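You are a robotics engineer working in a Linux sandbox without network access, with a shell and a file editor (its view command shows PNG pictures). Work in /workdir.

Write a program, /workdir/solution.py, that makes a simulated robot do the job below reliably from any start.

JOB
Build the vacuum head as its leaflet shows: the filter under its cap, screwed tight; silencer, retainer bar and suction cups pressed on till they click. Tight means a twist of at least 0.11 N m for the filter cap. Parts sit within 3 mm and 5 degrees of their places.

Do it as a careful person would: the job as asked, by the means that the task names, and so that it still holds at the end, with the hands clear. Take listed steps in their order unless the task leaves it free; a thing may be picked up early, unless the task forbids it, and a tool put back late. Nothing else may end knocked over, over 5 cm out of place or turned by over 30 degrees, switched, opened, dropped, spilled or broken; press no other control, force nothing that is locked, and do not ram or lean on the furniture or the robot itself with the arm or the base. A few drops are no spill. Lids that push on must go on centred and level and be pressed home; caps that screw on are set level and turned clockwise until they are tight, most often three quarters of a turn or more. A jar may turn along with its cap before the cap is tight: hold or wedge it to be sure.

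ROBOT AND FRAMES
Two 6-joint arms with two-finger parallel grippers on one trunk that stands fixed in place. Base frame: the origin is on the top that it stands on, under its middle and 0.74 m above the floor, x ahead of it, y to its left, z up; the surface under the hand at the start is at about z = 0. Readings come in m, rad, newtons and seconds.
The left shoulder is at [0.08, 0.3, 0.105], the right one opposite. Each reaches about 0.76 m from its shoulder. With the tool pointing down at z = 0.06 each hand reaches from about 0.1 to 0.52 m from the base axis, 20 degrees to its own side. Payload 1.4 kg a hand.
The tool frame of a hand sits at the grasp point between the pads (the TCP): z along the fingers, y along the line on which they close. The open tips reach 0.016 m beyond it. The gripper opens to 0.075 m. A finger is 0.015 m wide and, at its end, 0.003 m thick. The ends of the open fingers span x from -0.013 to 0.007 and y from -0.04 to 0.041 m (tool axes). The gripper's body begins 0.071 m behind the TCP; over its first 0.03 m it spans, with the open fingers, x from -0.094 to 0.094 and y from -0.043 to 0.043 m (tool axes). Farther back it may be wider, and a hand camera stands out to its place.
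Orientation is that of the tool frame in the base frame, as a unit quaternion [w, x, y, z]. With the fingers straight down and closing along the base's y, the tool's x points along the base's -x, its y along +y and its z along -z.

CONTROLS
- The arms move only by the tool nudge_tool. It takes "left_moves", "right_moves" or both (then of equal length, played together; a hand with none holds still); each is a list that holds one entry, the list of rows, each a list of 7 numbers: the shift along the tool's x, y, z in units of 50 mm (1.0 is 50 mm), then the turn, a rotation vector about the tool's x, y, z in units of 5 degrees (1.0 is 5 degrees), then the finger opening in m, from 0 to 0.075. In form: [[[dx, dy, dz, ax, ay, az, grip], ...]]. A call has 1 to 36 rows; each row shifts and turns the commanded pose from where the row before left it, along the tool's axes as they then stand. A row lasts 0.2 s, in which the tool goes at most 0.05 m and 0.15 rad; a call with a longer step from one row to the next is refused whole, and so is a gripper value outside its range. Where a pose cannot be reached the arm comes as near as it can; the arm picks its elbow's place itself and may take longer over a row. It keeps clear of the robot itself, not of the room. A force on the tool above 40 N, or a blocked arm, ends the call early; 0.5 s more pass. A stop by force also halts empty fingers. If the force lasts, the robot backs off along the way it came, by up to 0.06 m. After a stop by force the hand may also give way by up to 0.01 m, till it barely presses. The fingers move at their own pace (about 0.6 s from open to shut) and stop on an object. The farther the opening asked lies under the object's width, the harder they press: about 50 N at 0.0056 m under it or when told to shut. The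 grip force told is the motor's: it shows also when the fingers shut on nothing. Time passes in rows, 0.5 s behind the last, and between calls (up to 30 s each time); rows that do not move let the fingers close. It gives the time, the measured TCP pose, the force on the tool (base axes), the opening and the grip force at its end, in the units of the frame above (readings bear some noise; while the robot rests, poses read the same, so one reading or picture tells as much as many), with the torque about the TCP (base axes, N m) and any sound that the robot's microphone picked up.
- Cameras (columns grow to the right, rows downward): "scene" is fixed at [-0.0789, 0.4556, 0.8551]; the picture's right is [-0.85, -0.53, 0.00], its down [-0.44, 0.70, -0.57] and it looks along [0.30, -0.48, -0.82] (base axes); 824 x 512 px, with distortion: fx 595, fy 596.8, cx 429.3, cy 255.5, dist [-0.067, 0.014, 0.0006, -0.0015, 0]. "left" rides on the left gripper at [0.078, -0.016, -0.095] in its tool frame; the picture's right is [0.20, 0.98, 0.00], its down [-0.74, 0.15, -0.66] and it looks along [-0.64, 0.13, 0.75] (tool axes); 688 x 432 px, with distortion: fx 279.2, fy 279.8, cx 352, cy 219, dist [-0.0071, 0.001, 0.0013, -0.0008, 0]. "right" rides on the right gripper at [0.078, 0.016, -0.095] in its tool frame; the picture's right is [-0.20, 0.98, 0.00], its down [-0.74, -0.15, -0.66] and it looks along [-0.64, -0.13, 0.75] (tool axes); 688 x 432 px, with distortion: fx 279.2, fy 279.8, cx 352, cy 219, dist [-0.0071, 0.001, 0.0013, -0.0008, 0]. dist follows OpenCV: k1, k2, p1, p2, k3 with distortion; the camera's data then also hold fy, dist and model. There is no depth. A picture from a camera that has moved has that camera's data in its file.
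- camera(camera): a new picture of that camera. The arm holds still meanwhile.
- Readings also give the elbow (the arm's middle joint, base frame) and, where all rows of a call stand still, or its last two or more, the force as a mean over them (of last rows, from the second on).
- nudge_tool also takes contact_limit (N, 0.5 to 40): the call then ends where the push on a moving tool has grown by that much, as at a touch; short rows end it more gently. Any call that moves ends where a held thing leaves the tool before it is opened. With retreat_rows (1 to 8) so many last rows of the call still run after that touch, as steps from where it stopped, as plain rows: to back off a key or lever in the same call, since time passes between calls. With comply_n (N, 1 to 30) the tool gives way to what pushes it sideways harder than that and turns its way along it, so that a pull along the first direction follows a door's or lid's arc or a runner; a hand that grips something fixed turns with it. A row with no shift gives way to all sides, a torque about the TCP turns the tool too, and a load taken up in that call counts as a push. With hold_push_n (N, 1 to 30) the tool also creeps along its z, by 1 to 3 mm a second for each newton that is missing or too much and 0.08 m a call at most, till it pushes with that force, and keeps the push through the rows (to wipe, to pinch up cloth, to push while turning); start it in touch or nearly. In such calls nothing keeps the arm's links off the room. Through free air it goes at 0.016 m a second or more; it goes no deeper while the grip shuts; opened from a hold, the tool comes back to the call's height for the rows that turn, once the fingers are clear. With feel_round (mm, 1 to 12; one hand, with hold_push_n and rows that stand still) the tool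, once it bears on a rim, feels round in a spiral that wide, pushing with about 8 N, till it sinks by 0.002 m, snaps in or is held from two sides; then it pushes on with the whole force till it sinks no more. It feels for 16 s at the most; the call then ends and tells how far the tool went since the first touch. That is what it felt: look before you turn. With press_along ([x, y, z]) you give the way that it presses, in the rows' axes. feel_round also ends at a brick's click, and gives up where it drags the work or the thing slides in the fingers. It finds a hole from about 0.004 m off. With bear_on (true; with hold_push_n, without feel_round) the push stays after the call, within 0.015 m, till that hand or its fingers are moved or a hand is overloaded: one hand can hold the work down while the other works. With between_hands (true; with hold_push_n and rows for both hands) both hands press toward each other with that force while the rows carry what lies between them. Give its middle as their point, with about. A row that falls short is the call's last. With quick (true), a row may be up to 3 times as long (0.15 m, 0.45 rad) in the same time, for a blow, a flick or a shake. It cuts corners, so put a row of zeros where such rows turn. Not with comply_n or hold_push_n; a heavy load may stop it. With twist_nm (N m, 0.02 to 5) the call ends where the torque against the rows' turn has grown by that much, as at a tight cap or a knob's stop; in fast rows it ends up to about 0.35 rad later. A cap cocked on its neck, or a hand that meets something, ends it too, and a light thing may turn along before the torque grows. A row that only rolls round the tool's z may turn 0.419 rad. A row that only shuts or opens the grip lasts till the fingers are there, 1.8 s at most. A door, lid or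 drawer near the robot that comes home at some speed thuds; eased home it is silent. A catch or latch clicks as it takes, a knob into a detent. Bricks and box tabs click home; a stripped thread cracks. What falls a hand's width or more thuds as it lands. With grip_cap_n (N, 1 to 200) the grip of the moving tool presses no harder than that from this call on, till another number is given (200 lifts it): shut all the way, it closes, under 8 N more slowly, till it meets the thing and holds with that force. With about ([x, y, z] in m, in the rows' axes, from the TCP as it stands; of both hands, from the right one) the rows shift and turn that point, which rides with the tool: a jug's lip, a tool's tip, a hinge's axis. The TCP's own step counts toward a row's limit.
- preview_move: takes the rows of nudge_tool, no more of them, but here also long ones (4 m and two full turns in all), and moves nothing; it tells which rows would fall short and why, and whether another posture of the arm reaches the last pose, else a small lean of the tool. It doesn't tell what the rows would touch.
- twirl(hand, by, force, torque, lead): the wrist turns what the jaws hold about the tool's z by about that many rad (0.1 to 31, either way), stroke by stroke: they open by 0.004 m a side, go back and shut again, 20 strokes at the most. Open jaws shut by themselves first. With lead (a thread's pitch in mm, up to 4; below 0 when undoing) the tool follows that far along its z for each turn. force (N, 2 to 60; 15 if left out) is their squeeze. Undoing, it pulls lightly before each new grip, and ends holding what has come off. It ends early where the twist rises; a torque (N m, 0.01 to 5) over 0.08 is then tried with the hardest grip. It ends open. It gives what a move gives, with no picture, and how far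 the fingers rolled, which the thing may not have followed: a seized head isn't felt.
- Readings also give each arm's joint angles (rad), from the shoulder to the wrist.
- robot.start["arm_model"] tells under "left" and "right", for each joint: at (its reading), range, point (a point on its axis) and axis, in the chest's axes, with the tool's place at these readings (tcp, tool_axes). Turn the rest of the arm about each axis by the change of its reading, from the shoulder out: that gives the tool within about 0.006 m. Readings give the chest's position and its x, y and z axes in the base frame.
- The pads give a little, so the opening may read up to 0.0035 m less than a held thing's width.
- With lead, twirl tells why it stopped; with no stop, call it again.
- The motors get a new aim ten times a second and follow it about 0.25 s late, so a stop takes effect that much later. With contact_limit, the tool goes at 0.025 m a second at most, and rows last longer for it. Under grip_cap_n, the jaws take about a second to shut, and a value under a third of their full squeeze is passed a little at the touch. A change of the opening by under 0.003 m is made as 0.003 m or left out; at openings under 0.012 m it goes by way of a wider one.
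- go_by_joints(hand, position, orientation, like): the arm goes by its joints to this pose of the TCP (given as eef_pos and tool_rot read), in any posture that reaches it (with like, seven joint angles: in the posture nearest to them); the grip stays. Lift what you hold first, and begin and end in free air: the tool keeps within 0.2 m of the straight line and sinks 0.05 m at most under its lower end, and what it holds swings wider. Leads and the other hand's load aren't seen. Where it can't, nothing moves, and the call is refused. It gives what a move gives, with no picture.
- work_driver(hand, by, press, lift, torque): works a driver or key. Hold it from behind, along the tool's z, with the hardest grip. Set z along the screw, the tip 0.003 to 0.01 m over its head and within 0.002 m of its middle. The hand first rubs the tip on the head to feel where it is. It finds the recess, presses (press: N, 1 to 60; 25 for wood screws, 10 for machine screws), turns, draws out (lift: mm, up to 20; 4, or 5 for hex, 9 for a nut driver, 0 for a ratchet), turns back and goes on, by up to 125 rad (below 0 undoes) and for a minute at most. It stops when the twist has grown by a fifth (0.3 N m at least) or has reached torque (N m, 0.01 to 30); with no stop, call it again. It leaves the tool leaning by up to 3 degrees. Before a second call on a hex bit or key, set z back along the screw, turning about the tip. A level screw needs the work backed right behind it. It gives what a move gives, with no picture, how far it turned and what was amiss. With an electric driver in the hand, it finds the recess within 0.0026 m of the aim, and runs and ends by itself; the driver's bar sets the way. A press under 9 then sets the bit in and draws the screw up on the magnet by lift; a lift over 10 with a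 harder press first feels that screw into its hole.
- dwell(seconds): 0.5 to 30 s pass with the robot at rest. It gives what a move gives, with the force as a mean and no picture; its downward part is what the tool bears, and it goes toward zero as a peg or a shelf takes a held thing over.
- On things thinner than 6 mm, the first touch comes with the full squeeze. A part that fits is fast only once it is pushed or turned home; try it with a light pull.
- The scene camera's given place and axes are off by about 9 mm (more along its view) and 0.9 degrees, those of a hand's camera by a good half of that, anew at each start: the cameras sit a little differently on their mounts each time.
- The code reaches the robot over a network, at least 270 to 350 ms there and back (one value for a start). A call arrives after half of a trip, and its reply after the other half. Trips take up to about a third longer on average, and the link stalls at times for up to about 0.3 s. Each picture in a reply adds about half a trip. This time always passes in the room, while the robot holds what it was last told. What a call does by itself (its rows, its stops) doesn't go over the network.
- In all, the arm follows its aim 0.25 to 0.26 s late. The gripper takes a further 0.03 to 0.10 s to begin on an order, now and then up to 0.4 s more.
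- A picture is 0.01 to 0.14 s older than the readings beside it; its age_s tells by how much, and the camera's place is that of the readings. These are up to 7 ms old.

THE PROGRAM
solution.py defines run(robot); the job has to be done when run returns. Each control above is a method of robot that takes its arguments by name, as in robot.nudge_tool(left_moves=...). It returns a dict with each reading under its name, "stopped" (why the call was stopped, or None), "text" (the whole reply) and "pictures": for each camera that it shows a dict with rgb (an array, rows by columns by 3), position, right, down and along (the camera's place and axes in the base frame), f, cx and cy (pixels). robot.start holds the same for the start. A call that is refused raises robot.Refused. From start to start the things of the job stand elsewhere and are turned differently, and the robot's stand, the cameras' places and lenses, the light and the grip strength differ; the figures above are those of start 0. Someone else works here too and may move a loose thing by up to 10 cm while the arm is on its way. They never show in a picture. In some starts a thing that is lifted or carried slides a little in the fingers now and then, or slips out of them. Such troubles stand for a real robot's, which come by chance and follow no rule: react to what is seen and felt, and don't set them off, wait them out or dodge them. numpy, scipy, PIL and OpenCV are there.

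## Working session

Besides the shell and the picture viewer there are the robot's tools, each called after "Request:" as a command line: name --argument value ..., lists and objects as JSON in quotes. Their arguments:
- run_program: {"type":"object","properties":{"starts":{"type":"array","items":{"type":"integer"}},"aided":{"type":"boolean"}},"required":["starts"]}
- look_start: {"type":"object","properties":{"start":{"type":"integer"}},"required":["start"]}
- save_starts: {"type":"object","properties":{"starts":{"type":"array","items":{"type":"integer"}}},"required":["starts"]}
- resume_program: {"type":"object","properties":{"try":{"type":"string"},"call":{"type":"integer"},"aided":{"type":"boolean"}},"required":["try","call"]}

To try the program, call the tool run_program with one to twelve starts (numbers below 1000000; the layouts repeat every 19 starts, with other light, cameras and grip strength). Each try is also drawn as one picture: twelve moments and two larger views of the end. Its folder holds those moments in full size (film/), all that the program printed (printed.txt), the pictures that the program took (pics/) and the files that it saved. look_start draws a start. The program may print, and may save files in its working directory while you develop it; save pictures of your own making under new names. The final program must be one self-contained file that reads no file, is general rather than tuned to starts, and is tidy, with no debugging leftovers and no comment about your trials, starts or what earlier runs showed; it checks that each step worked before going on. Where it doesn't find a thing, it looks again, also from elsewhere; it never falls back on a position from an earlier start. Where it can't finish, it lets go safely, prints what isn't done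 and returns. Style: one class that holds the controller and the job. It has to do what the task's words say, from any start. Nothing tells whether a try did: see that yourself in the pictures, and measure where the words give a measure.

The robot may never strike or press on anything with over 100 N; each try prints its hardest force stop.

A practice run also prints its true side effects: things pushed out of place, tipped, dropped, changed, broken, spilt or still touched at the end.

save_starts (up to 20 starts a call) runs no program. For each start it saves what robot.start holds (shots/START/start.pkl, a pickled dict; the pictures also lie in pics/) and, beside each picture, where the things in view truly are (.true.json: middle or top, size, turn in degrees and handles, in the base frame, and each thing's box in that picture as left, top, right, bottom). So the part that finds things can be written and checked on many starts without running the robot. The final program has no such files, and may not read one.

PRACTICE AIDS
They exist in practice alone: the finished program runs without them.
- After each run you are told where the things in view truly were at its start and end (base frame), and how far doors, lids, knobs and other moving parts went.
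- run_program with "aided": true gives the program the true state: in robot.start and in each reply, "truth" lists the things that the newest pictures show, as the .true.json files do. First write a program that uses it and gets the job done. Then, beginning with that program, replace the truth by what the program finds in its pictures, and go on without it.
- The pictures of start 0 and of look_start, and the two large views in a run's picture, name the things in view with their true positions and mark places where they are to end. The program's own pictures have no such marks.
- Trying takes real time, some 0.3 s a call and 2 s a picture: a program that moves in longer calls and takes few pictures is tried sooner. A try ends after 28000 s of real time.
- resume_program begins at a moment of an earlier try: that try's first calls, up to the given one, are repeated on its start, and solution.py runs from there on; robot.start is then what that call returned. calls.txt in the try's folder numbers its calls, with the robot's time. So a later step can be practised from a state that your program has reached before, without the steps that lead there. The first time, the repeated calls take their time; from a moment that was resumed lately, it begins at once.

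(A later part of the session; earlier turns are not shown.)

```bash
cd /workdir; cat src/a_geom.py src/b_vision.py src/c_hand.py
```

```text
"""Builds the vacuum head: filter, cap, silencer, four stems, retainer bar, four suction cups.

Poses are 4x4 matrices. The world is the base frame with the table top at z = 0. The arms' readings are
calibrated against pictures of the body, and parts are located by fitting their outlines to the pictures.
"""
from functools import lru_cache
from itertools import product
from types import SimpleNamespace as Record

import cv2
import numpy as np
from scipy.spatial import ConvexHull
from scipy.spatial.transform import Rotation

MM = 0.001
DEG = np.pi / 180
UP = np.array([0.0, 0.0, 1.0])
SIDE = {"left": 1, "right": -1}
OTHER = {"left": "right", "right": "left"}


# ---------------------------------------------------------------- geometry

def unit(vector):
    return vector / np.maximum(np.linalg.norm(vector, axis=-1, keepdims=True), 1e-12)


def shift(x=0.0, y=0.0, z=0.0):
    """The pose, or stack of poses, of a translation."""
    offset = np.stack(np.broadcast_arrays(x, y, z), -1)
    pose = np.tile(np.eye(4), offset.shape[:-1] + (1, 1))
    pose[..., :3, 3] = offset
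    return pose


def turn(axis, angle):
    """The pose, or stack of poses, of a rotation about the axis 'x', 'y' or 'z'."""
    i, j = {"x": (1, 2), "y": (2, 0), "z": (0, 1)}[axis]
    pose = np.tile(np.eye(4), np.shape(angle) + (1, 1))
    pose[..., i, i] = pose[..., j, j] = np.cos(angle)
    pose[..., j, i] = np.sin(angle)
    pose[..., i, j] = -np.sin(angle)
    return pose


def to_pose(step):
    """The pose of a shift and a rotation vector, given as six numbers."""
    step = np.asarray(step, float)
    pose = shift(step[..., 0], step[..., 1], step[..., 2])
    pose[..., :3, :3] = Rotation.from_rotvec(step[..., 3:]).as_matrix()
    return pose


def to_step(pose):
    """The shift and rotation vector of a pose, as six numbers."""
    return np.concatenate([pose[..., :3, 3], Rotation.from_matrix(pose[..., :3, :3]).as_rotvec()], -1)


def inverse(pose):
    return np.linalg.inv(pose)


def apply(pose, points):
    """Carries points by a pose, or by each of a stack of poses."""
    return np.asarray(points) @ np.swapaxes(pose[..., :3, :3], -1, -2) + (
        pose[:3, 3] if pose.ndim == 2 else pose[..., None, :3, 3])


def axis_pose(point, axis):
    """A pose at the point with its z along the axis."""
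    z = unit(np.asarray(axis, float))
    x = unit(np.cross([0.0, 1.0, 0.0] if abs(z[2]) > 0.9 else UP, z))
    pose = shift(*point)
    pose[:3, :3] = np.c_[x, np.cross(z, x), z]
    return pose


def level(pose, height):
    """The upright pose at that height with the place and heading of this one."""
    return shift(*pose[:2, 3], height) @ turn("z", np.arctan2(pose[1, 0], pose[0, 0]))


def righted(pose, axis):
    """The pose, turned about its origin by as little as brings its z onto the axis."""
    swing = unit(np.cross(pose[:3, 2], axis)) * angle_between(pose[:3, 2], axis)
    return to_pose([*pose[:3, 3], *swing]) @ shift(*-pose[:3, 3]) @ pose


def between(start, end, count):
    """So many evenly spaced poses on the straight way from start to end, the end among them."""
    shares = np.arange(1, count + 1)[:, None] / count
    return start @ to_pose(shares * to_step(inverse(start) @ end))


def angle_between(a, b):
    return np.arccos(np.clip(np.sum(unit(a) * unit(b), -1), -1, 1))


def hull(points):
    """The convex solid round the points, as rows (normal, offset) of its faces."""
    return np.unique(ConvexHull(points).equations.round(6), axis=0)


def corners(xs, ys, zs):
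    return np.array(list(product(xs, ys, zs)), float)


def prism(radius, low, high, x=0.0, y=0.0):
    """The corners of an upright many-sided prism round a cylinder."""
    angles = np.arange(10) * np.pi / 5
    ring = radius / np.cos(np.pi / 10) * np.c_[np.cos(angles), np.sin(angles)] + [x, y]
    return np.array([[*point, z] for point in ring for z in (low, high)])


def placed(pose, solid):
    return solid @ inverse(pose)


def distance_to(solid, points):
    """A lower bound of the points' distances from a solid; below zero inside it."""
    return (points @ solid[:, :3].T + solid[:, 3]).max(-1)


def hidden(points, eye, solids):
    """Which points have one of the solids between them and the eye."""
    covered = np.zeros(len(points), bool)
    for solid in solids:
        near, far = points @ solid[:, :3].T + solid[:, 3], solid[:, :3] @ eye + solid[:, 3]
        cross = near / np.where(near == far, 1e-12, near - far)
        enter = np.where(near > 0, np.where(far > 0, 1.0, cross), 0.0).max(1)
        leave = np.where(far > 0, np.where(near > 0, 0.0, cross), 1.0).min(1)
        covered |= enter < leave
    return covered


# ---------------------------------------------------------------- arm

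SHOULDER = (0.06, 0.3, 0.105)
SHOULDER_OFFSET, UPPER_ARM, FOREARM, FOREARM_BEND, WRIST = 0.02, 0.264, 0.2523, 0.2405, 0.074
WRIST_TO_TCP = shift(0.044, 0.0, 0.1662)
JOINT_LOW = np.array([-2.0, -1.53, 0.04, -1.53, -1.53, -2.05])
JOINT_HIGH = np.array([2.0, 2.05, 3.05, 1.53, 1.53, 2.05])


def arm_frames(hand, joints):
    """The frames of shoulder, elbow, forearm's end, wrist and tool for (stacks of) six joint angles."""
    q = np.moveaxis(np.asarray(joints), -1, 0)
    shoulder = (shift(SHOULDER[0], SHOULDER[1] * SIDE[hand], SHOULDER[2]) @ turn("z", q[0])
                @ shift(SHOULDER_OFFSET) @ turn("y", q[1]))
    elbow = shoulder @ shift(z=UPPER_ARM) @ turn("y", q[2] - FOREARM_BEND)
    end = elbow @ shift(z=FOREARM) @ turn("y", q[3] + FOREARM_BEND)
    wrist = end @ shift(z=WRIST) @ turn("x", q[4])
    return shoulder, elbow, end, wrist, wrist @ turn("z", q[5]) @ WRIST_TO_TCP


def arm_joints(hand, tool):
    """The joint angles for (stacks of) tool poses, and how far they stay inside their ranges."""
    wrist = tool @ inverse(WRIST_TO_TCP)
    x, y, z = np.moveaxis(wrist[..., :3, 3] - np.multiply(SHOULDER, [1, SIDE[hand], 1]), -1, 0)
    swing = np.arctan2(y, x)
    axes = turn("z", -swing) @ wrist
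    pitch = (np.arctan2(axes[..., 0, 2], axes[..., 2, 2]) + np.pi / 2) % (2 * np.pi) - np.pi / 2
    out, up = np.hypot(x, y) - SHOULDER_OFFSET - WRIST * np.sin(pitch), z - WRIST * np.cos(pitch)
    cosine = (out ** 2 + up ** 2 - UPPER_ARM ** 2 - FOREARM ** 2) / (2 * UPPER_ARM * FOREARM)
    bend = np.arccos(np.clip(cosine, -1, 1))
    lean = np.arctan2(out, up) - np.arctan2(FOREARM * np.sin(bend), UPPER_ARM + FOREARM * np.cos(bend))
    joints = np.stack([swing, lean, bend + FOREARM_BEND, pitch - lean - bend - FOREARM_BEND,
                       -np.arcsin(np.clip(axes[..., 1, 2], -1, 1)),
                       np.arctan2(axes[..., 1, 0], axes[..., 1, 1])], -1)
    slack = np.minimum(joints - JOINT_LOW, JOINT_HIGH - joints).min(-1)
    return joints, np.minimum(np.minimum(slack, 3 * (0.95 - cosine)), 5 * (np.hypot(x, y) - 0.07))


def true_tool(hand, joints, errors):
    """Where the tool truly is, given the errors of the joints' zeros, stiffness, arm's stand and hand."""
    shoulder, elbow, end, wrist, tool = arm_frames(hand, joints)
    weights = [(elbow, 1.2), (end, 0.9), (wrist, 0.4), (tool @ shift(-0.04, 0, -0.12), 0.7)]
    load = np.zeros(np.shape(joints))
    for k, (frame, axis) in enumerate([(shoulder, 1), (elbow, 1), (end, 1), (wrist, 0)]):
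        lever = sum(mass * (place[..., :3, 3] - frame[..., :3, 3]) for place, mass in weights[k:])
        load[..., k + 1] = -9.81 * np.cross(frame[..., :3, axis], lever)[..., 2]
    stand = shift(SHOULDER[0], SHOULDER[1] * SIDE[hand])
    bent = arm_frames(hand, joints + errors[:6] + errors[6:12] * load)[-1]
    return stand @ to_pose(errors[12:18]) @ inverse(stand) @ bent @ to_pose(errors[18:])


ARM_ERROR_SPREAD = np.r_[[0.03] * 6, 1e-6, 0.002, 0.003, 0.01, 0.02, 1e-6,
                         [0.006] * 3, [0.01] * 3, [0.0007] * 3, [0.005] * 3]


# ---------------------------------------------------------------- pictures

ANY, DARK, BRIGHT = np.zeros(3), np.full(3, -0.33), np.full(3, 0.33)
BRASS, BLUE = np.array([0.45, 0.15, -0.6]), np.array([-0.55, 0.0, 0.55])
GREEN, ORANGE = np.array([-0.45, 0.8, -0.35]), np.array([0.6, -0.3, -0.3])


def make_view(picture):
    """A picture with its lens data and the camera's pose as read."""
    axes = np.array([picture["right"], picture["down"], picture["along"]], float).T
    pose = shift(*picture["position"])
    pose[:3, :3] = Rotation.from_matrix(axes).as_matrix()
    return Record(rgb=cv2.GaussianBlur(np.asarray(picture["rgb"], np.uint8), (0, 0), 0.6), pose=pose,
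                  focal=np.array([picture["f"], picture.get("fy", picture["f"])]),
                  centre=np.array([picture["cx"], picture["cy"]]),
                  dist=np.array(picture.get("dist", np.zeros(5)), float), blockers=[])


def project(view, points):
    """The pixels of world points; those behind or far beside the camera land outside the picture."""
    local = (points - view.pose[:3, 3]) @ view.pose[:3, :3]
    depth = np.maximum(local[..., 2], 1e-3)
    x, y = np.clip(local[..., 0] / depth, -2, 2), np.clip(local[..., 1] / depth, -2, 2)
    k1, k2, p1, p2, k3 = view.dist
    r = x * x + y * y
    gain = 1 + r * (k1 + r * (k2 + r * k3))
    return view.centre + view.focal * np.stack([x * gain + 2 * p1 * x * y + p2 * (r + 2 * x * x),
                                                y * gain + p1 * (r + 2 * y * y) + 2 * p2 * x * y], -1)


def inside(view, pixels, border=3):
    return np.all((pixels > border) & (pixels < np.array(view.rgb.shape[1::-1]) - 1 - border), -1)


def sample(image, pixels, how=cv2.INTER_LINEAR):
    """The image's values at a two-dimensional array of pixels."""
    values = cv2.remap(image, pixels.astype(np.float32), None, how, borderMode=cv2.BORDER_REPLICATE)
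    return values.astype(np.float32)


def circle_edge(x, y, z, radius, count):
    """Points, tangents and outward directions of a level circle."""
    angles = (np.arange(count) + 0.5) * 2 * np.pi / count
    outward = np.c_[np.cos(angles), np.sin(angles), np.zeros(count)]
    return np.array([x, y, z]) + radius * outward, np.cross(UP, outward), outward


def box_edge(xs, ys, z, spacing):
    """Points, tangents and outward directions of a level rectangle."""
    loop = corners(xs, ys, [z])[[0, 2, 3, 1, 0]]
    points, tangents = [], []
    for start, end in zip(loop, loop[1:]):
        count = max(2, int(np.linalg.norm(end - start) / spacing))
        points.append(np.linspace(start, end, count + 2)[1:-1])
        tangents.append(np.tile(unit(end - start), (count, 1)))
    return np.vstack(points), np.vstack(tangents), np.cross(np.vstack(tangents), UP)


def edge_model(edges, solids=()):
    """Joins (edge, look, side) entries; side 1 keeps the edge where it faces the eye, -1 where it faces away."""
    points, tangents, outward = (np.vstack([edge[k] for edge, _, _ in edges]) for k in range(3))
    looks = np.vstack([np.tile(look, (len(edge[0]), 1)) for edge, look, _ in edges])
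    sides = np.concatenate([np.full(len(edge[0]), side) for edge, _, side in edges])

    def outline(eye):
        facing = np.sum(unit(eye - points) * outward, 1)
        keep = ((sides == 0) | (sides * facing > 0.08)) & ~hidden(points, eye, solids)
        normals = np.cross(points - eye, tangents)
        normals *= np.sign(np.sum(normals * outward, 1))[:, None]
        return points[keep], normals[keep], looks[keep]

    return outline


def visible_outline(view, outline, pose):
    """The outline's points that the view can show: (points, pixels, picture normals, pixel gradients, looks)."""
    local = inverse(view.pose) @ pose
    points, normals, looks = outline(inverse(local)[:3, 3])
    world = apply(pose, points)
    pixels = project(view, world)
    keep = inside(view, pixels, 5) & ~hidden(world, view.pose[:3, 3], view.blockers)
    across = (normals @ local[:3, :3].T)[:, :2]
    length = np.maximum(np.linalg.norm(across, axis=1), 1e-12)
    slopes = normals * (view.focal[0] / (length * np.maximum(apply(local, points)[:, 2], 1e-3)))[:, None]
    return points[keep], pixels[keep], unit(across)[keep], slopes[keep], looks[keep]


def contrast(inner, outer, looks):
    """How clearly the colour changes from inner to outer in the way that the looks expect, from 0 to 1."""
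    change = np.log(inner + 12) - np.log(outer + 12)
    expected = np.where(looks.any(-1), np.sum(change * looks, -1), np.abs(change).mean(-1))
    return np.clip(expected / 0.2, 0, 1)


def find_edges(view, pixels, across, looks, reach):
    """Seeks an edge along each normal; gives the offsets in pixels and the edges' clearness."""
    steps = np.arange(-reach - 2, reach + 2.1, 0.5)
    line = pixels[:, None] + steps[:, None] * across[:, None]
    along = 0.8 * across[:, None, ::-1] * [1, -1]
    colours = np.maximum(sum(sample(view.rgb, line + k * along, cv2.INTER_CUBIC) for k in (-1, 0, 1)) / 3, 0)
    slope = np.linalg.norm(colours[:, 4:-2] - colours[:, 2:-4], axis=2)
    before, peak, after = slope[:, :-2], slope[:, 1:-1], slope[:, 2:]
    clear = contrast(colours[:, 1:-7], colours[:, 7:-1], looks[:, None]) * ((peak >= before) & (peak > after))
    offsets = steps[4:-4] + 0.25 * (after - before) / np.maximum(2 * peak - before - after, 1e-6)
    merit = clear * peak ** 0.3 * np.exp(-0.5 * (steps[4:-4] / reach) ** 2)
    best = np.arange(len(pixels)), merit.argmax(1)
    return np.clip(offsets[best], -reach, reach), np.where(clear[best] > 0.2, clear[best], 0.0)


def fit_outline(views, outline, guess, spread, reaches, start=None, wobble=1e-5):
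    """Fits a thing's pose to its edges in the views.

    spread is the guess's uncertainty in the thing's axes and wobble that of each camera's place. The result has
    the pose, the information that the pictures gave on it, the share of the outline that was found (quality)
    and the number of its points in view (count).
    """
    pose = guess if start is None else start
    prior = np.diag(np.r_[np.asarray(spread, float), 0.25, np.full(3 * len(views), wobble)] ** -2.0)
    drift = np.zeros(len(prior))
    result = Record(pose=pose, information=np.zeros((6, 6)), quality=0.0, count=0)
    for reach in reaches:
        found = []
        for k, view in enumerate(views):
            own = slice(7 + 3 * k, 10 + 3 * k)
            points, pixels, across, slopes, looks = visible_outline(view, outline, pose @ shift(*drift[own]))
            if len(points):
                rows = np.c_[slopes, np.cross(points, slopes), np.ones(len(points)),
                             np.zeros((len(points), 3 * len(views)))]
                rows[:, own] = slopes
                found.append((rows, *find_edges(view, pixels, across, looks, reach)))
        if not found:
            break
        rows, offsets, clear = (np.concatenate(column) for column in zip(*found))
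        drift[:6], step = to_step(inverse(guess) @ pose), np.zeros(len(prior))
        for scale in np.geomspace(reach, max(0.4, reach / 6), 6):
            weights = clear / (1 + ((offsets - rows @ step) / scale) ** 2) ** 2 / max(0.7, reach / 3) ** 2
            normal = rows.T @ (weights[:, None] * rows) + prior
            step = np.linalg.solve(normal, rows.T @ (weights * offsets) - prior @ drift)
        pose = pose @ to_pose(step[:6])
        drift[7:] += step[7:]
        near = np.abs(offsets - rows @ step) < 0.7 + 0.0002 * np.linalg.norm(rows[:, :3], axis=1)
        result = Record(pose=pose, count=len(rows), quality=float(np.mean(near & (clear > 0))),
                        information=np.linalg.inv(np.linalg.inv(normal)[:6, :6]) - prior[:6, :6])
    return result


def slide_onto_edges(view, outline, pose, reach):
    """Shifts a pose across the view, by up to reach pixels, to where its outline meets most edges."""
    points, pixels, across, _, looks = visible_outline(view, outline, pose)
    if len(points) < 10:
        return pose
    moves = corners(np.arange(-reach, reach + 1, 1.5), np.arange(-reach, reach + 1, 1.5), [0])[:, :2]
    spots = pixels + moves[:, None]
    scores = contrast(sample(view.rgb, spots - 2.5 * across), sample(view.rgb, spots + 2.5 * across), looks).sum(1)
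    depth = apply(inverse(view.pose) @ pose, points)[:, 2].mean()
    return shift(*view.pose[:3, :2] @ (moves[scores.argmax()] / view.focal * depth)) @ pose


# ---------------------------------------------------------------- hand

FULL_OPENING = 0.075
MOUNT = {"left": to_pose([0.078, -0.0163, -0.0945, -0.5995, -0.4879, 1.3045]),
         "right": to_pose([0.078, 0.0163, -0.0945, -0.514, -0.6327, 1.6896])}
FINGER_BACK = MM * np.array([(6.3, 3.3, 11.4), (6.3, 5.3, 0.5), (6.5, 7.9, -13.7), (6.5, 14.7, -29.8),
                             (6.7, 19.3, -41.4), (6.3, 22.8, -48.6)])
FINGER_SLOPE = MM * np.array([(2.1, 0.1, 15.7), (-5, 0.1, 15.5), (-17.3, 0.1, 1.6), (-26.2, 0.7, -8.2),
                              (-39, 1.5, -22.7), (-51, 2.3, -36.1)])
FINGER_SECTIONS = MM * np.array([(-5, 3, 2.5, 16), (-9, 6.5, 3.5, 11), (-31, 6.5, 8, -14), (-76, 6.5, 25, -60),
                                 (-90, 6.5, 25, -76)])  # least x, greatest x, thickness, z
FINGERTIP = 0.016


def finger_outline(opening):
    edges = []
    for side, (line, outward) in product((1, -1), ((FINGER_BACK, 1), (FINGER_SLOPE, -1))):
        line = (line + [0, opening / 2, 0]) * [1, side, 1]
        for start, end in zip(line, line[1:]):
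            edge = (np.linspace(start, end, 11)[1::2], np.tile(unit(end - start), (5, 1)),
                    np.tile([0, side * outward, 0.3], (5, 1)))
            edges.append((edge, DARK, 0))
    return edge_model(edges)


def beads(start, end, radius, spacing):
    """A row of balls (x, y, z, radius) from start to end."""
    count = int(np.linalg.norm(np.subtract(end, start)) / spacing) + 2
    return np.c_[np.linspace(start, end, count), np.full(count, radius)]


@lru_cache(maxsize=None)
def hand_shape(hand, opening_mm):
    """The hand in the tool frame: convex solids, and balls along its edges."""
    solids, balls = [], []
    for side in (1, -1):
        rings = [corners([low, high], [opening_mm * MM / 2, opening_mm * MM / 2 + thick], [z]) * [1, side, 1]
                 for low, high, thick, z in FINGER_SECTIONS]
        for first, second, spacing in zip(rings, rings[1:], (0.01, 0.007, 0.016, 0.02)):
            balls += [beads(a, b, 0.0, spacing)[:-1] for a, b in zip(first, second)]
        balls += [beads(rings[-1][k], rings[-1][k + 2], 0.0, 0.025) for k in (0, 1)]
        solids += [hull(np.vstack(rings[:3])), hull(np.vstack(rings[2:]))]
    palm = corners([-0.094, 0.007], [-0.048, 0.048], [-0.105, -0.071])
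    solids += [hull(palm), hull(prism(0.036, -0.2, -0.1, x=-0.044))]
    balls += [beads(palm[k], palm[k + step], 0.0, 0.025) for k, step in ((1, 2), (5, 2), (0, 2), (4, 2))]
    balls += [beads((-0.044, 0, -0.125), (-0.044, 0, -0.17), 0.036, 0.03)]
    camera = MOUNT[hand][:3, 3] - 0.008 * MOUNT[hand][:3, 2]
    return Record(solids=solids, edges=np.vstack(balls),
                  camera=np.vstack([[*camera, 0.019], beads(camera, (-0.02, 0, -0.13), 0.009, 0.018)[1:]]))


def move_balls(pose, balls):
    centres = apply(pose, balls[:, :3])
    return np.concatenate([centres, np.broadcast_to(balls[:, 3:], centres.shape[:-1] + (1,))], -1)


def link_balls(hand, joints):
    """Balls that cover the arm's links, for (stacks of) joint angles."""
    shoulder, elbow, end, _, _ = arm_frames(hand, joints)
    return np.concatenate([move_balls(shoulder, beads((0, 0, 0.1), (0, 0, UPPER_ARM), 0.05, 0.06)),
                           move_balls(elbow, beads((0, 0, 0.05), (0, 0, FOREARM), 0.045, 0.06)),
                           move_balls(end, np.array([[0, 0, WRIST, 0.04], [-0.05, 0, WRIST, 0.04]]))], -2)


def ball_gap(first, second):
    """The least gap between each of a stack of ball sets and one other set."""
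    squares = ((first[..., :3] ** 2).sum(-1)[..., None] + (second[:, :3] ** 2).sum(-1)
               - 2 * first[..., :3] @ second[:, :3].T)
    return (np.sqrt(np.maximum(squares, 0)) - first[..., 3:] - second[:, 3]).min((-1, -2))


def solid_gap(balls, solids):
    """The least gap between each of a stack of ball sets and the solids."""
    return np.min([(distance_to(solid, balls[..., :3]) - balls[..., 3]).min(-1) for solid in solids], 0)


def hand_pose(point, heading, pitch):
    """The tool at a point, its fingers leaning by pitch from straight down toward the compass heading."""
    return shift(*point) @ turn("z", heading) @ turn("y", np.pi - pitch)


def row_size(start, end, stride):
    """The step between two poses, as a share of what one row may cover."""
    step = to_step(inverse(start) @ end)
    return max(np.linalg.norm(step[:3]) / stride, np.linalg.norm(step[3:]) / min(0.135, 6 * stride))


FIXTURES = np.vstack([beads((0.06, 0.3, 0.03), (0.06, 0.3, 0.12), 0.055, 0.04),
                      beads((0.06, -0.3, 0.03), (0.06, -0.3, 0.12), 0.055, 0.04),
                      beads((0.0, 0.0, 0.03), (0.0, 0.0, 0.3), 0.065, 0.06)])
```

```bash
cd /workdir; cat src/d_body.py src/e_parts.py
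```

```text
# ---------------------------------------------------------------- body and boards

TOP = 0.065
STEM_HOLES = [(x * MM, -0.031) for x in (-42, -14, 14, 42)]
SILENCER_HOLE, COLLAR = (0.040, 0.031), (-0.036, 0.031)
PADS = [(-0.0667, -0.0557), (0.0557, 0.0667)]
PAD_YS, PAD_TOP, COLLAR_TOP = (-0.0445, -0.0177), 0.0695, 0.077
BODY_SOLIDS = [hull(corners([-0.085, 0.085], [-0.07, 0.07], [-0.01, 0.012])),
               hull(corners([-0.07, 0.07], [-0.055, 0.055], [0, TOP])), hull(prism(0.0127, 0.06, COLLAR_TOP, *COLLAR)),
               *[hull(corners(xs, PAD_YS, [0.06, PAD_TOP])) for xs in PADS]]
BODY_OUTLINE = edge_model(
    [(box_edge((-0.0702, 0.0702), (-0.0552, 0.0552), TOP, 0.004), ANY, 0),
     (box_edge((-0.0702, 0.0702), (-0.0552, 0.0552), 0.0255, 0.007), BRIGHT, 1),
     (box_edge((-0.085, 0.085), (-0.07, 0.07), 0.0108, 0.006), DARK, -1),
     *[(circle_edge(*hole, TOP, 0.0052, 14), DARK, 0) for hole in STEM_HOLES],
     (circle_edge(*SILENCER_HOLE, TOP, 0.0061, 16), DARK, 0),
     (circle_edge(*COLLAR, COLLAR_TOP, 0.01265, 28), BRASS, -1), (circle_edge(*COLLAR, TOP, 0.01265, 28), BRASS, 1),
     (circle_edge(*COLLAR, COLLAR_TOP, 0.00925, 20), DARK, 0),
     *[(box_edge(xs, PAD_YS, z, 0.004), DARK, side) for xs in PADS for z, side in ((PAD_TOP, -1), (TOP, 1))]],
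    [hull(corners([-0.0695, 0.0695], [-0.0545, 0.0545], [0.027, 0.0645])), hull(prism(0.0115, 0.06, 0.0765, *COLLAR)),
     *[hull(corners(np.add(xs, [MM, -MM]), np.add(PAD_YS, [MM, -MM]), [0.06, 0.069])) for xs in PADS]])

CELL = 0.002
GRID = np.stack(np.meshgrid(np.arange(0.04, 0.58, CELL), np.arange(-0.62, 0.62, CELL), indexing="ij"), -1)


def level_picture(view, height):
    """The view laid out on the grid at that height, and where on it the view sees well."""
    points = np.dstack([GRID, np.full(GRID.shape[:2], height)])
    pixels = project(view, points)
    eye = view.pose[:3, 3]
    coarse = points[::2, ::2]
    covered = hidden(coarse.reshape(-1, 3), eye, view.blockers).reshape(coarse.shape[:2]).astype(np.uint8)
    covered = cv2.resize(cv2.dilate(covered, np.ones((3, 3))), GRID.shape[1::-1], interpolation=cv2.INTER_NEAREST)
    return sample(view.rgb, pixels), inside(view, pixels) & (covered == 0) & (unit(eye - points)[..., 2] > 0.3)


def best_placements(score_at, angles, count):
    """The best level poses for a score map that depends on the angle, each well apart from the better ones."""
    peaks = []
    for angle in angles:
        scores = score_at(angle)
        cell = np.unravel_index(scores.argmax(), scores.shape)
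        peaks.append((scores[cell], shift(*GRID[cell]) @ turn("z", angle)))
    chosen = []
    for _, pose in sorted(peaks, key=lambda peak: -peak[0]):
        if all(np.linalg.norm(to_step(inverse(other) @ pose) * [1, 1, 1, 0, 0, 0.1]) > 0.015 for other in chosen):
            chosen.append(pose)
    return chosen[:count]


def gathered(image, spots, angle):
    """For each cell, the sum of the image at the spots turned by the angle round it."""
    offsets = np.rint(np.asarray(spots) @ turn("z", angle)[:2, :2].T / CELL).astype(int)
    return sum(np.roll(image, -offset, (0, 1)) for offset in offsets)


def body_guesses(view):
    """Level poses at which the pattern of the body's top shows in a view."""
    rgb, seen = level_picture(view, TOP + 0.003)
    logs = np.log(rgb + 12)
    light = logs.mean(2)
    spots = np.clip(cv2.morphologyEx(light, cv2.MORPH_BLACKHAT, np.ones((11, 11))) / 0.5, 0, 1) * seen
    plain = cv2.blur(np.where(seen, 0.3 - spots - (light < np.median(light[seen]) - 0.3), 0), (3, 3))
    spots = cv2.blur(cv2.dilate(spots, np.ones((3, 3))), (3, 3))
    colour = logs @ BRASS
    brass = cv2.blur(np.clip((colour - np.median(colour[seen])) / 0.3, 0, 1) * seen, (9, 9))
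    marks = STEM_HOLES + [SILENCER_HOLE] + [(np.mean(xs), y) for xs in PADS for y in (-0.039, -0.023)]
    blank = [(x, y) for x in (-0.045, -0.015, 0.015, 0.045) for y in (-0.012, 0.006)] + [(0, 0.03), (0.015, 0.04)]
    return best_placements(lambda angle: gathered(spots, marks, angle) + gathered(plain, blank, angle)
                           + 4 * gathered(brass, [COLLAR], angle), np.arange(0, 360, 4) * DEG, 4)


# ---------------------------------------------------------------- parts

def meets_profile(profile, points, eye):
    """Which lines of sight through the points meet the round solid with this (z, radius) profile."""
    (low, radius), (rise, growth) = profile[:-1].T, np.diff(profile, axis=0).T
    slope = growth / np.maximum(rise, 1e-9)
    x, y, z = points.T[:, :, None]
    dx, dy, dz = unit(points - eye).T[:, :, None]
    dz = np.where(np.abs(dz) < 1e-6, 1e-6, dz)
    ends = np.sort([(low - z) / dz, (low + rise - z) / dz], 0)
    width, widening = radius + slope * (z - low), slope * dz
    a, b = dx * dx + dy * dy - widening ** 2, x * dx + y * dy - width * widening
    t = np.array([*ends, np.clip(-b / np.maximum(a, 1e-9), *ends)])
    return ((a * t * t + 2 * b * t + x * x + y * y - width ** 2 < 0).any(0) & (rise > 0)).any(1)


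def round_outline(profile, look, holes=()):
    """The silhouette of a round part about its z, and the dark holes (z, radius, facing) in its ends."""
    rims = [circle_edge(0, 0, z, radius, 12 + int(radius / 0.0006)) for z, radius in profile]
    rim_points, rim_tangents, rim_outward = (np.vstack([rim[k] for rim in rims]) for k in range(3))
    sides = np.array([(*point, (end[1] - start[1]) / (end[0] - start[0])) for start, end in zip(profile, profile[1:])
                      for point in np.linspace(start, end, int((end[0] - start[0]) / 0.002) + 2)[1:-1]] * 2)
    heights, radii, slopes = sides.T
    flanks = np.repeat([1, -1], len(sides) // 2)
    hole_edges = [(circle_edge(0, 0, z, radius, 10 + int(radius / MM)), z, facing) for z, radius, facing in holes]

    def outline(eye):
        cosine = (radii + slopes * (eye[2] - heights)) / max(np.hypot(eye[0], eye[1]), 1e-9)
        angles = np.arctan2(eye[1], eye[0]) + flanks * np.arccos(np.clip(cosine, -1, 1))
        outward = np.c_[np.cos(angles), np.sin(angles), np.zeros(len(angles))]
        real = np.abs(cosine) < 1
        points = np.vstack([rim_points, (radii[:, None] * outward + heights[:, None] * UP)[real]])
        normals = np.vstack([np.cross(rim_points - eye, rim_tangents), (outward - slopes[:, None] * UP)[real]])
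        normals = unit(normals * np.sign(np.sum(normals * np.vstack([rim_outward, outward[real]]), 1))[:, None])
        keep = ~meets_profile(profile, points + 0.0002 * normals, eye)
        found = [(points[keep], normals[keep], np.tile(look, (keep.sum(), 1)))]
        for (points, tangents, outward), z, facing in hole_edges:
            if facing * unit(eye - z * UP)[2] > 0.45:
                normals = np.cross(points - eye, tangents)
                found.append((points, normals * np.sign(np.sum(normals * outward, 1))[:, None],
                              np.tile(DARK, (len(points), 1))))
        return tuple(np.vstack(column) for column in zip(*found))

    return outline


def ring_balls(radius, z, x=0.0, y=0.0):
    points = circle_edge(x, y, z, radius, int(radius / 0.001) + 3)[0]
    return np.c_[points, np.zeros(len(points))]


def grasp_table(candidates, balls):
    """Keeps the (tool pose, width, contact line) candidates in which the pads hold enough of the part."""
    kept = []
    for pose, width, (start, end) in candidates:
        solids = hand_shape("left", round(width / MM)).solids
        line = apply(inverse(pose), np.linspace(start, end, 60)) + [0, width / 2 + MM, 0]
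        overlap = np.mean(distance_to(solids[0], line) < 0) * np.linalg.norm(np.subtract(end, start))
        if overlap > 0.0075 and solid_gap(move_balls(inverse(pose), balls), solids) > -0.0008:
            kept.append((pose, width, min(overlap, 0.018)))
    poses, widths, overlaps = (np.array(column) for column in zip(*kept))
    return Record(poses=poses, widths=widths, overlaps=overlaps)


def round_kind(name, look, profile, zones, holes=(), two_ended=False):
    """A round part with z from its lower end; zones (low, high, radius) may be gripped. All in mm."""
    profile, zones = np.array(profile) * MM, np.array(zones) * MM
    length = profile[-1, 0]
    heights = np.arange(0.004, length, 0.005)
    radii = np.min([np.interp(heights + offset, *profile.T) for offset in (-0.002, 0, 0.002)], 0)
    balls = np.vstack([np.c_[np.outer(heights, UP), np.min([radii, heights, length - heights], 0)],
                       *[ring_balls(radius, z) for z, radius in profile[[0, profile[:, 1].argmax(), -1]]]])
    candidates = [(hand_pose(height * UP, 0.0, tilt * DEG) @ shift(0.001, 0, -depth), 2 * radius, (low * UP, high * UP))
                  for (low, high, radius), tilt, depth in product(zones, range(-165, 181, 15), (0.003, 0.0105))
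                  for height in np.arange(low + 0.002, high, 0.004)]
    solids = [hull(prism(max(first[1], second[1]), first[0], second[0]))
              for first, second in zip(profile, profile[1:]) if second[0] - first[0] > 0.002]
    return Record(name=name, look=look, length=length, radius=profile[:, 1].max(), balls=balls, solids=solids,
                  outline=round_outline(profile, look, [(z * MM, r * MM, facing) for z, r, facing in holes]),
                  grasps=grasp_table(candidates, balls), turns=turn("z", np.arange(24) * 15 * DEG),
                  round=True, two_ended=two_ended)


def bar_kind():
    xs, ys, length = (-0.067, 0.067), (-0.016, 0.016), 0.011
    balls = np.vstack([beads((-0.063, y, z), (0.063, y, z), 0.004, 0.009) for y in (-0.012, 0, 0.012)
                       for z in (0.004, 0.007)])
    candidates = [(hand_pose((x, 0, 0.005), 0.0, tilt * DEG) @ shift(0.001, 0, -depth), 0.032,
                   ((xs[0], 0, 0.006), (xs[1], 0, 0.006)))
                  for x, tilt, depth in product(np.arange(-4, 5) * 0.014, range(-45, 46, 15), (0.007, 0.0105))]
    outline = edge_model([(box_edge(xs, ys, length, 0.004), ORANGE, -1), (box_edge(xs, ys, 0.0, 0.004), ORANGE, 1),
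                          *[(circle_edge(x, 0, length, 0.0066, 14), DARK, 0) for x, _ in STEM_HOLES]])
    return Record(name="retainer bar", look=ORANGE, length=length, radius=0.069, balls=balls, outline=outline,
                  solids=[hull(corners(xs, ys, [0, length]))],
                  grasps=grasp_table(candidates, balls), turns=turn("z", np.array([0, np.pi])),
                  round=False, two_ended=True)


FILTER = round_kind("filter", ANY, [(0, 8), (1, 9), (33, 9), (34, 8)], [(1, 33, 9)], two_ended=True)
CAP = round_kind("filter cap", GREEN, [(0, 16.6), (38.2, 16.6), (41, 13.8)], [(0, 38, 16.6)], [(0, 13, -1)])
SILENCER = round_kind("silencer", DARK, [(0, 4.7), (1, 5.7), (11, 5.7), (11, 9.5), (43.4, 9.5), (44.9, 8)],
                      [(11, 43, 9.7), (0, 11, 5.7)])
STEM = round_kind("stem", BRASS, [(0, 4.1), (0.8, 4.9), (15, 4.9), (15, 8.5), (17.6, 8.5), (17.6, 6), (43.9, 6),
                                  (45.4, 4.8), (45.4, 3.5), (51.6, 3.5), (52.9, 2.5)], [(18, 44, 6), (1, 15, 4.9)])
CUP = round_kind("suction cup", BLUE, [(0, 8.1), (9.6, 8.1), (11.8, 10.3), (14.4, 8.1), (16.9, 10.3), (19.4, 8.1),
                                       (24, 10.6)], [(11, 24, 10.4), (0, 10, 8.1)])
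BAR = bar_kind()

RACK = corners([-0.09, 0.09], [-0.04, -0.016], [0, 0.026])
SLAB = hull(corners([-0.1, 0.1], [-0.07, 0.07], [-0.01, 0.008]))
STEM_BOARD = Record(solids=[SLAB, hull(RACK)],
                    balls=np.vstack([beads((x, 0.012, 0.011), (x, 0.058, 0.011), 0.0035, 0.006) for x in (-0.028, 0.028)]))
CUP_BOARD = Record(solids=[SLAB], balls=np.vstack(
    [ring_balls(0.012, 0.012, -0.064, 0.032) + [0, 0, 0, 0.003], [[0.064, 0.032, 0.01, 0.01]],
     ring_balls(0.008, 0.018, 0.064, 0.032) + [0, 0, 0, 0.0025],
     [[x, -0.028, 0.012, 0.0035] for x in (-0.072, -0.024, 0.024, 0.072)]]))
```

```bash
cd /workdir; cat src/m_ctrl.py
```

```text
# ---------------------------------------------------------------- the controller and the job

SURVEY = [(0.33, 0.27, 0.15, 0, 3), (0.29, 0.40, 0.17, 50, 10), (0.26, 0.20, 0.17, 90, -10), (0.32, 0.0, 0.17, 70, -10),
          (0.26, 0.04, 0.17, 70, -10), (0.26, 0.08, 0.17, -90, 10), (0.32, 0.16, 0.17, -130, -10),
          (0.29, 0.28, 0.17, -130, -10), (0.29, 0.36, 0.14, -50, -10), (0.35, 0.44, 0.17, -90, -10),
          (0.23, 0.44, 0.17, -90, -10)]  # x, y, z, heading, pitch
CIRCLING = [(15, 0, -90, 0.08), (35, 25, -45, 0.09), (55, 0, 0, 0.1), (35, -25, 45, 0.09), (15, 0, 90, 0.08),
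            (20, 0, 0, 0.07), (45, 30, 0, 0.1), (45, -30, 0, 0.1)]  # pitch, swing, roll, distance

STAND_OFF = 0.035


class VacuumHeadBuilder:
    """Drives both arms, keeps a model of the bench up to date and builds the vacuum head."""

    def __init__(self, robot):
        self.robot = robot
        self.reading = robot.start
        self.random = np.random.default_rng(0)
        self.command = {hand: self.read_pose(hand) for hand in SIDE}
        self.grip = dict.fromkeys(SIDE, FULL_OPENING)
        self.squeeze = dict.fromkeys(SIDE)
        self.held = dict.fromkeys(SIDE)
        self.mount = dict(MOUNT)
        self.errors = {hand: np.zeros(len(ARM_ERROR_SPREAD)) for hand in SIDE}
        self.sounds = []
        self.views, self.sightings, self.body_places = [], [], []
        self.leaflets = None
        self.boards, self.cloth, self.parts = [], [], []

    # ------------------------------------------------------------ state of the arms

    def read_pose(self, hand):
        pose = shift(*self.reading[hand + "_eef_pos"])
        pose[:3, :3] = Rotation.from_quat(np.roll(self.reading[hand + "_tool_rot"], -1)).as_matrix()
        return pose

    def opening(self, hand):
        return self.reading[hand + "_gripper_width"]

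    def force(self, hand):
        return np.array(self.reading.get(hand + "_mean force", self.reading[hand + "_ft_force"]), float)

    def corrected(self, hand, pose):
        """The true pose of the tool for a pose as the arm reads it."""
        return true_tool(hand, arm_joints(hand, pose)[0], self.errors[hand])

    def as_read(self, hand, pose):
        """The pose that the arm reads when the tool truly has this one."""
        read = pose
        for _ in range(4):
            read = read @ inverse(self.corrected(hand, read)) @ pose
        return read

    def tool(self, hand):
        """Where the tool was last sent."""
        return self.corrected(hand, self.command[hand])

    def felt_tool(self, hand):
        """Where the tool has got to by the readings."""
        return self.corrected(hand, self.read_pose(hand))

    def slack(self, hand, poses):
        """How far the joints stay inside their ranges at true poses."""
        near = poses @ inverse(self.corrected(hand, poses)) @ poses
        return np.minimum(arm_joints(hand, near)[1], arm_joints(hand, poses)[1] + 0.15)

    @property
    def body(self):
        return self.body_places[-1]

    # ------------------------------------------------------------ keeping clear

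    def part_pose(self, part):
        if part.hand:
            return self.tool(part.hand) @ part.pose
        return self.body @ part.pose if part.mounted else part.pose

    def arm_balls(self, hand):
        tool, shape = self.tool(hand), hand_shape(hand, round(self.opening(hand) / MM))
        return np.vstack([move_balls(tool, shape.edges), move_balls(tool, shape.camera),
                          link_balls(hand, arm_joints(hand, tool)[0])])

    def obstacles(self, without=()):
        """The things on the bench, as solids and balls."""
        solids = [np.array([[0.0, 0.0, 1.0, 0.0]]), *self.cloth]
        balls = [FIXTURES]
        if self.leaflets is not None:
            solids.append(self.leaflets)
        if self.body_places:
            solids += [placed(self.body, solid) for solid in BODY_SOLIDS]
        for board in self.boards:
            solids += [placed(board.pose, solid) for solid in board.kind.solids]
            balls.append(move_balls(board.pose, board.kind.balls))
        balls += [move_balls(self.part_pose(part), part.kind.balls) for part in self.parts
                  if not part.hand and not any(part is other for other in without)]
        return Record(solids=solids, balls=np.vstack(balls))

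    def clearance(self, hand, poses, opening, bench, load=None, other=None):
        """For a stack of tool poses, the least gap from the hand and its load to the bench and the other arm."""
        shape = hand_shape(hand, round(opening / MM))
        rounded = shape.camera if load is None else np.vstack([shape.camera, load])
        gaps = []
        for chunk in np.array_split(poses, len(poses) // 100 + 1):
            edges, balls = move_balls(chunk, shape.edges), move_balls(chunk, rounded)
            links = link_balls(hand, arm_joints(hand, chunk)[0])
            found = [solid_gap(np.concatenate([edges, balls, links], 1), bench.solids), ball_gap(balls, bench.balls),
                     solid_gap(move_balls(inverse(chunk), bench.balls), shape.solids)]
            if other is not None:
                found += [ball_gap(np.concatenate([balls, links], 1), other) - 0.012,
                          solid_gap(move_balls(inverse(chunk), other), shape.solids) - 0.012]
            gaps.append(np.min(found, 0))
        return np.concatenate(gaps)

    def load_balls(self, hand):
        part = self.held[hand]
        return None if part is None else move_balls(part.pose, part.kind.balls)

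    def other_balls(self, hand):
        other = OTHER[hand]
        load = self.load_balls(other)
        return np.vstack([self.arm_balls(other)] + ([] if load is None else [move_balls(self.tool(other), load)]))

    def route(self, hand, goal):
        """A free way to the goal, as a stack of tool poses, or None."""
        bench, load, other = self.obstacles(), self.load_balls(hand), self.other_balls(hand)
        ends = np.array([self.tool(hand), goal])
        start, end = arm_joints(hand, ends)[0]
        end_gaps = self.clearance(hand, ends, self.opening(hand), bench, load, other)

        def leg(first, second):
            count = int(np.abs((second - first) * [2.5, 2.5, 2.5, 1.5, 1.2, 1]).max() / 0.06) + 2
            return np.linspace(first, second, count)[1:]

        def free(joints):
            poses = arm_frames(hand, joints)[-1]
            away = np.abs(joints[:, None] - [start, end]).max(2)
            needed = np.minimum((end_gaps - 0.002 + 0.06 * away).min(1), 0.018)
            gaps = self.clearance(hand, poses, self.opening(hand), bench, load, other)
            return (gaps >= needed).all() and (self.slack(hand, poses) > -0.03).all()

        def raised(joints, amount):
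            lifted = joints - amount * np.array([0, 0.25, 0.1, 0, 0, 0]) + self.random.normal(0, 0.12 * amount, 6)
            return np.clip(lifted, JOINT_LOW + 0.1, JOINT_HIGH - 0.1)

        for attempt in range(120):
            amount = 0.3 + attempt / 40
            stops = [[], [raised((start + end) / 2, amount)], [raised(start, amount), raised(end, amount)]][
                attempt and 1 + attempt % 2]
            stops = [start, *stops, end]
            joints = np.vstack([leg(a, b) for a, b in zip(stops, stops[1:])])
            if free(joints[1::4] if len(joints) > 8 else joints) and free(joints):
                return arm_frames(hand, joints)[-1]
        return None

    # ------------------------------------------------------------ moving

    def take_reply(self, reply):
        self.reading = reply
        self.sounds += [line for line in reply["text"].splitlines() if "sound" in line or "heard" in line]
        return reply

    def send(self, hand, targets, grips=None, **options):
        """Moves through poses as the arm reads them, one row each; tells why it was stopped, if it was."""
        grips = np.broadcast_to(self.grip[hand] if grips is None else grips, len(targets))
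        for first in range(0, len(targets), 36):
            chunk = np.concatenate([[self.command[hand]], targets[first:first + 36]])
            rows = np.c_[to_step(inverse(chunk[:-1]) @ chunk[1:]) / np.repeat([0.05, 5 * DEG], 3),
                         grips[first:first + 36]]
            reply = self.take_reply(self.robot.nudge_tool(**{hand + "_moves": [rows.tolist()]}, **options))
            self.grip[hand] = float(rows[-1, 6])
            self.command[hand] = self.read_pose(hand) if reply["stopped"] else chunk[-1]
            if reply["stopped"]:
                return reply["stopped"]
        return None

    def follow(self, hand, poses, stride=0.04, rest=1, ending=(), **options):
        """Moves along true poses in rows of at most stride metres, then rests for some rows."""
        targets, last = [], self.command[hand]
        fine = []
        for target in self.as_read(hand, np.asarray(poses)):
            fine += list(between(fine[-1] if fine else last, target, 1 + int(4 * row_size(
                fine[-1] if fine else last, target, stride))))
        for here, following in zip(fine, fine[1:]):
            if row_size(last, following, stride) > 1:
                targets.append(here)
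                last = here
        targets += [fine[-1], *ending]
        return self.send(hand, np.array(targets + targets[-1:] * rest), **options)

    def slide(self, hand, goal, stride=0.012, **options):
        """Moves straight to a true pose."""
        return self.follow(hand, between(self.tool(hand), goal, 4), stride, **options)

    def travel(self, hand, goal):
        """Moves to a true pose round whatever is in the way; tells whether it got there."""
        way = self.route(hand, goal)
        return way is not None and not self.follow(hand, way, ending=self.swing_in(hand, goal))

    def swing_in(self, hand, goal):
        """The rows that end a move with the first joint turning one way, which takes up its play."""
        pivot = shift(SHOULDER[0], SHOULDER[1] * SIDE[hand])
        return list(pivot @ turn("z", np.array([-0.012, -0.012, -0.006, 0])) @ inverse(pivot) @ self.as_read(hand, goal))

    def set_grip(self, hand, opening, squeeze=None):
        options = {} if squeeze in (None, self.squeeze[hand]) else {"grip_cap_n": squeeze}
        self.squeeze[hand] = squeeze or self.squeeze[hand]
        self.send(hand, np.array([self.command[hand]] * 2), min(opening, FULL_OPENING), **options)

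    # ------------------------------------------------------------ looking and calibrating

    def photograph(self, hand):
        view = make_view(self.robot.camera(camera=hand)["pictures"][hand])
        view.hand, view.opening = hand, self.opening(hand)
        view.joints = arm_joints(hand, view.pose @ inverse(MOUNT[hand]))[0]
        view.other = self.command[OTHER[hand]], self.opening(OTHER[hand])
        view.fix = np.eye(4)
        self.locate(view)
        return view

    def locate(self, view):
        """Brings a view's camera pose and the hands that block it in line with the calibration."""
        view.tool = true_tool(view.hand, view.joints, self.errors[view.hand]) @ view.fix
        view.pose = view.tool @ self.mount[view.hand]
        other = OTHER[view.hand]
        other_tool = self.corrected(other, view.other[0])
        view.hands = [placed(view.tool, solid) - [0, 0, 0, 0.001]
                      for solid in hand_shape(view.hand, round(view.opening / MM)).solids[:5]]
        view.hands += [placed(other_tool, solid) - [0, 0, 0, 0.002]
                       for solid in hand_shape(other, round(view.other[1] / MM)).solids]
        view.blockers = view.hands

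    def shaded(self, view, target):
        """The view with everything that may hide the target, a part or None for the body, among its blockers."""
        solids = [placed(self.part_pose(part), solid) for part in self.parts if part is not target
                  for solid in part.kind.solids]
        solids += [placed(board.pose, solid) + [0, 0, 0, 0.002] for board in self.boards for solid in board.kind.solids]
        if target is not None:
            solids += [placed(self.body, solid) + [0, 0, 0, 0.0005] for solid in BODY_SOLIDS[1:]]
        return Record(**{**vars(view), "blockers": view.hands + solids})

    def fit_mount(self, hand, views):
        """Finds how the camera sits on the hand from the outline of the fingers."""
        fixed = [Record(**{**vars(view), "pose": MOUNT[hand], "blockers": []}) for view in views]
        outline, guess = finger_outline(views[0].opening), np.eye(4)
        starts = [guess] + [slide_onto_edges(view, outline, guess, 30) for view in fixed[:3]]
        fits = [fit_outline(fixed, outline, guess, [0.006] * 3 + [0.005] * 3, (16, 10, 6, 4, 3, 2, 2), start)
                for start in starts]
        self.mount[hand] = inverse(max(fits, key=lambda fit: fit.quality).pose) @ MOUNT[hand]

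    def track_body(self, view):
        """Fits the body in a view, starting from where it is thought to be."""
        view = self.shaded(view, None)
        settled = sum(sighting.hand == view.hand for sighting in self.sightings) >= 4
        if settled:
            fit = fit_outline([view], BODY_OUTLINE, self.body, [0.004] * 3 + [0.015] * 3, (4, 3, 2, 2))
            if fit.quality > 0.65:
                return fit
        start = slide_onto_edges(view, BODY_OUTLINE, self.body, 12 if settled else 36)
        return fit_outline([view], BODY_OUTLINE, self.body, [0.012] * 3 + [0.05] * 3, (9, 6, 4, 3, 2, 2), start)

    def search_body(self, view):
        """Seeks the body anywhere in a view."""
        fits = [fit_outline([view], BODY_OUTLINE, shift(z=z) @ guess, [0.012] * 3 + [0.06] * 3, (12, 9, 6, 4, 3, 2))
                for guess in body_guesses(view) for z in (0, -0.012, 0.012)]
        return max(fits, key=lambda fit: fit.quality * (fit.count > 150))

    def note_sighting(self, view, fit):
        """Keeps a good fit of the body as a measurement for the calibration."""
        if fit.quality < 0.65 or fit.count < 90:
            return False
        relative = inverse(view.pose) @ fit.pose
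        lever = inverse(fit.pose) @ view.tool[:, 3]
        carry = np.eye(6)
        carry[:3, 3:] = -np.cross(lever[:3], np.eye(3))
        covariance = (np.linalg.inv(fit.information + np.eye(6))
                      + carry @ np.diag(np.repeat([0.0004, 0.002], 3) ** 2) @ carry.T)
        self.sightings.append(Record(hand=view.hand, joints=view.joints, relative=relative,
                                     place=len(self.body_places) - 1,
                                     whiten=np.linalg.cholesky(np.linalg.inv(covariance)).T))
        return True

    def calibrate(self):
        """Solves for the errors of both arms and the place of the body from all sightings."""
        size = len(ARM_ERROR_SPREAD)
        groups = [(k, hand, [s for s in self.sightings if s.hand == hand]) for k, hand in enumerate(SIDE)]
        groups = [(k, hand, np.array([s.joints for s in seen]), inverse(np.array([s.relative for s in seen])),
                   np.array([s.whiten for s in seen]), [s.place for s in seen]) for k, hand, seen in groups if seen]

        def bodies(x):
            east, north, yaw = x[2 * size:].reshape(-1, 3).T * 0.01
            return np.array(self.body_places) @ shift(east, north) @ turn("z", yaw)

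        def misfits(x):
            found = []
            for k, hand, joints, measured, whiten, places in groups:
                cameras = true_tool(hand, joints, x[k * size:(k + 1) * size] * ARM_ERROR_SPREAD) @ self.mount[hand]
                found.append(np.einsum("nij,nj->ni", whiten, to_step(measured @ inverse(cameras) @ bodies(x)[places])))
            return np.vstack(found)

        x = np.r_[np.concatenate([self.errors[hand] / ARM_ERROR_SPREAD for hand in SIDE]),
                  np.zeros(3 * len(self.body_places))]
        prior = np.r_[np.ones(2 * size), np.full(3 * len(self.body_places), 1e-4)]
        for _ in range(2):
            misfit = misfits(x)
            slopes = np.stack([(misfits(x + 1e-4 * step) - misfit) / 1e-4 for step in np.eye(len(x))], -1)
            weights = np.ones(len(misfit))
            for _ in range(4):
                weighted = slopes * weights[:, None, None]
                step = -np.linalg.solve(np.einsum("nij,nik->jk", weighted, slopes) + np.diag(prior),
                                        np.einsum("nij,ni->j", weighted, misfit) + prior * x)
                weights = 1 / (1 + ((misfit + slopes @ step) ** 2).sum(1) / 25)
            x = x + step
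        self.body_places = list(bodies(x))
        for k, hand in enumerate(SIDE):
            self.errors[hand] = x[k * size:(k + 1) * size] * ARM_ERROR_SPREAD
        for view in self.views:
            self.locate(view)
```

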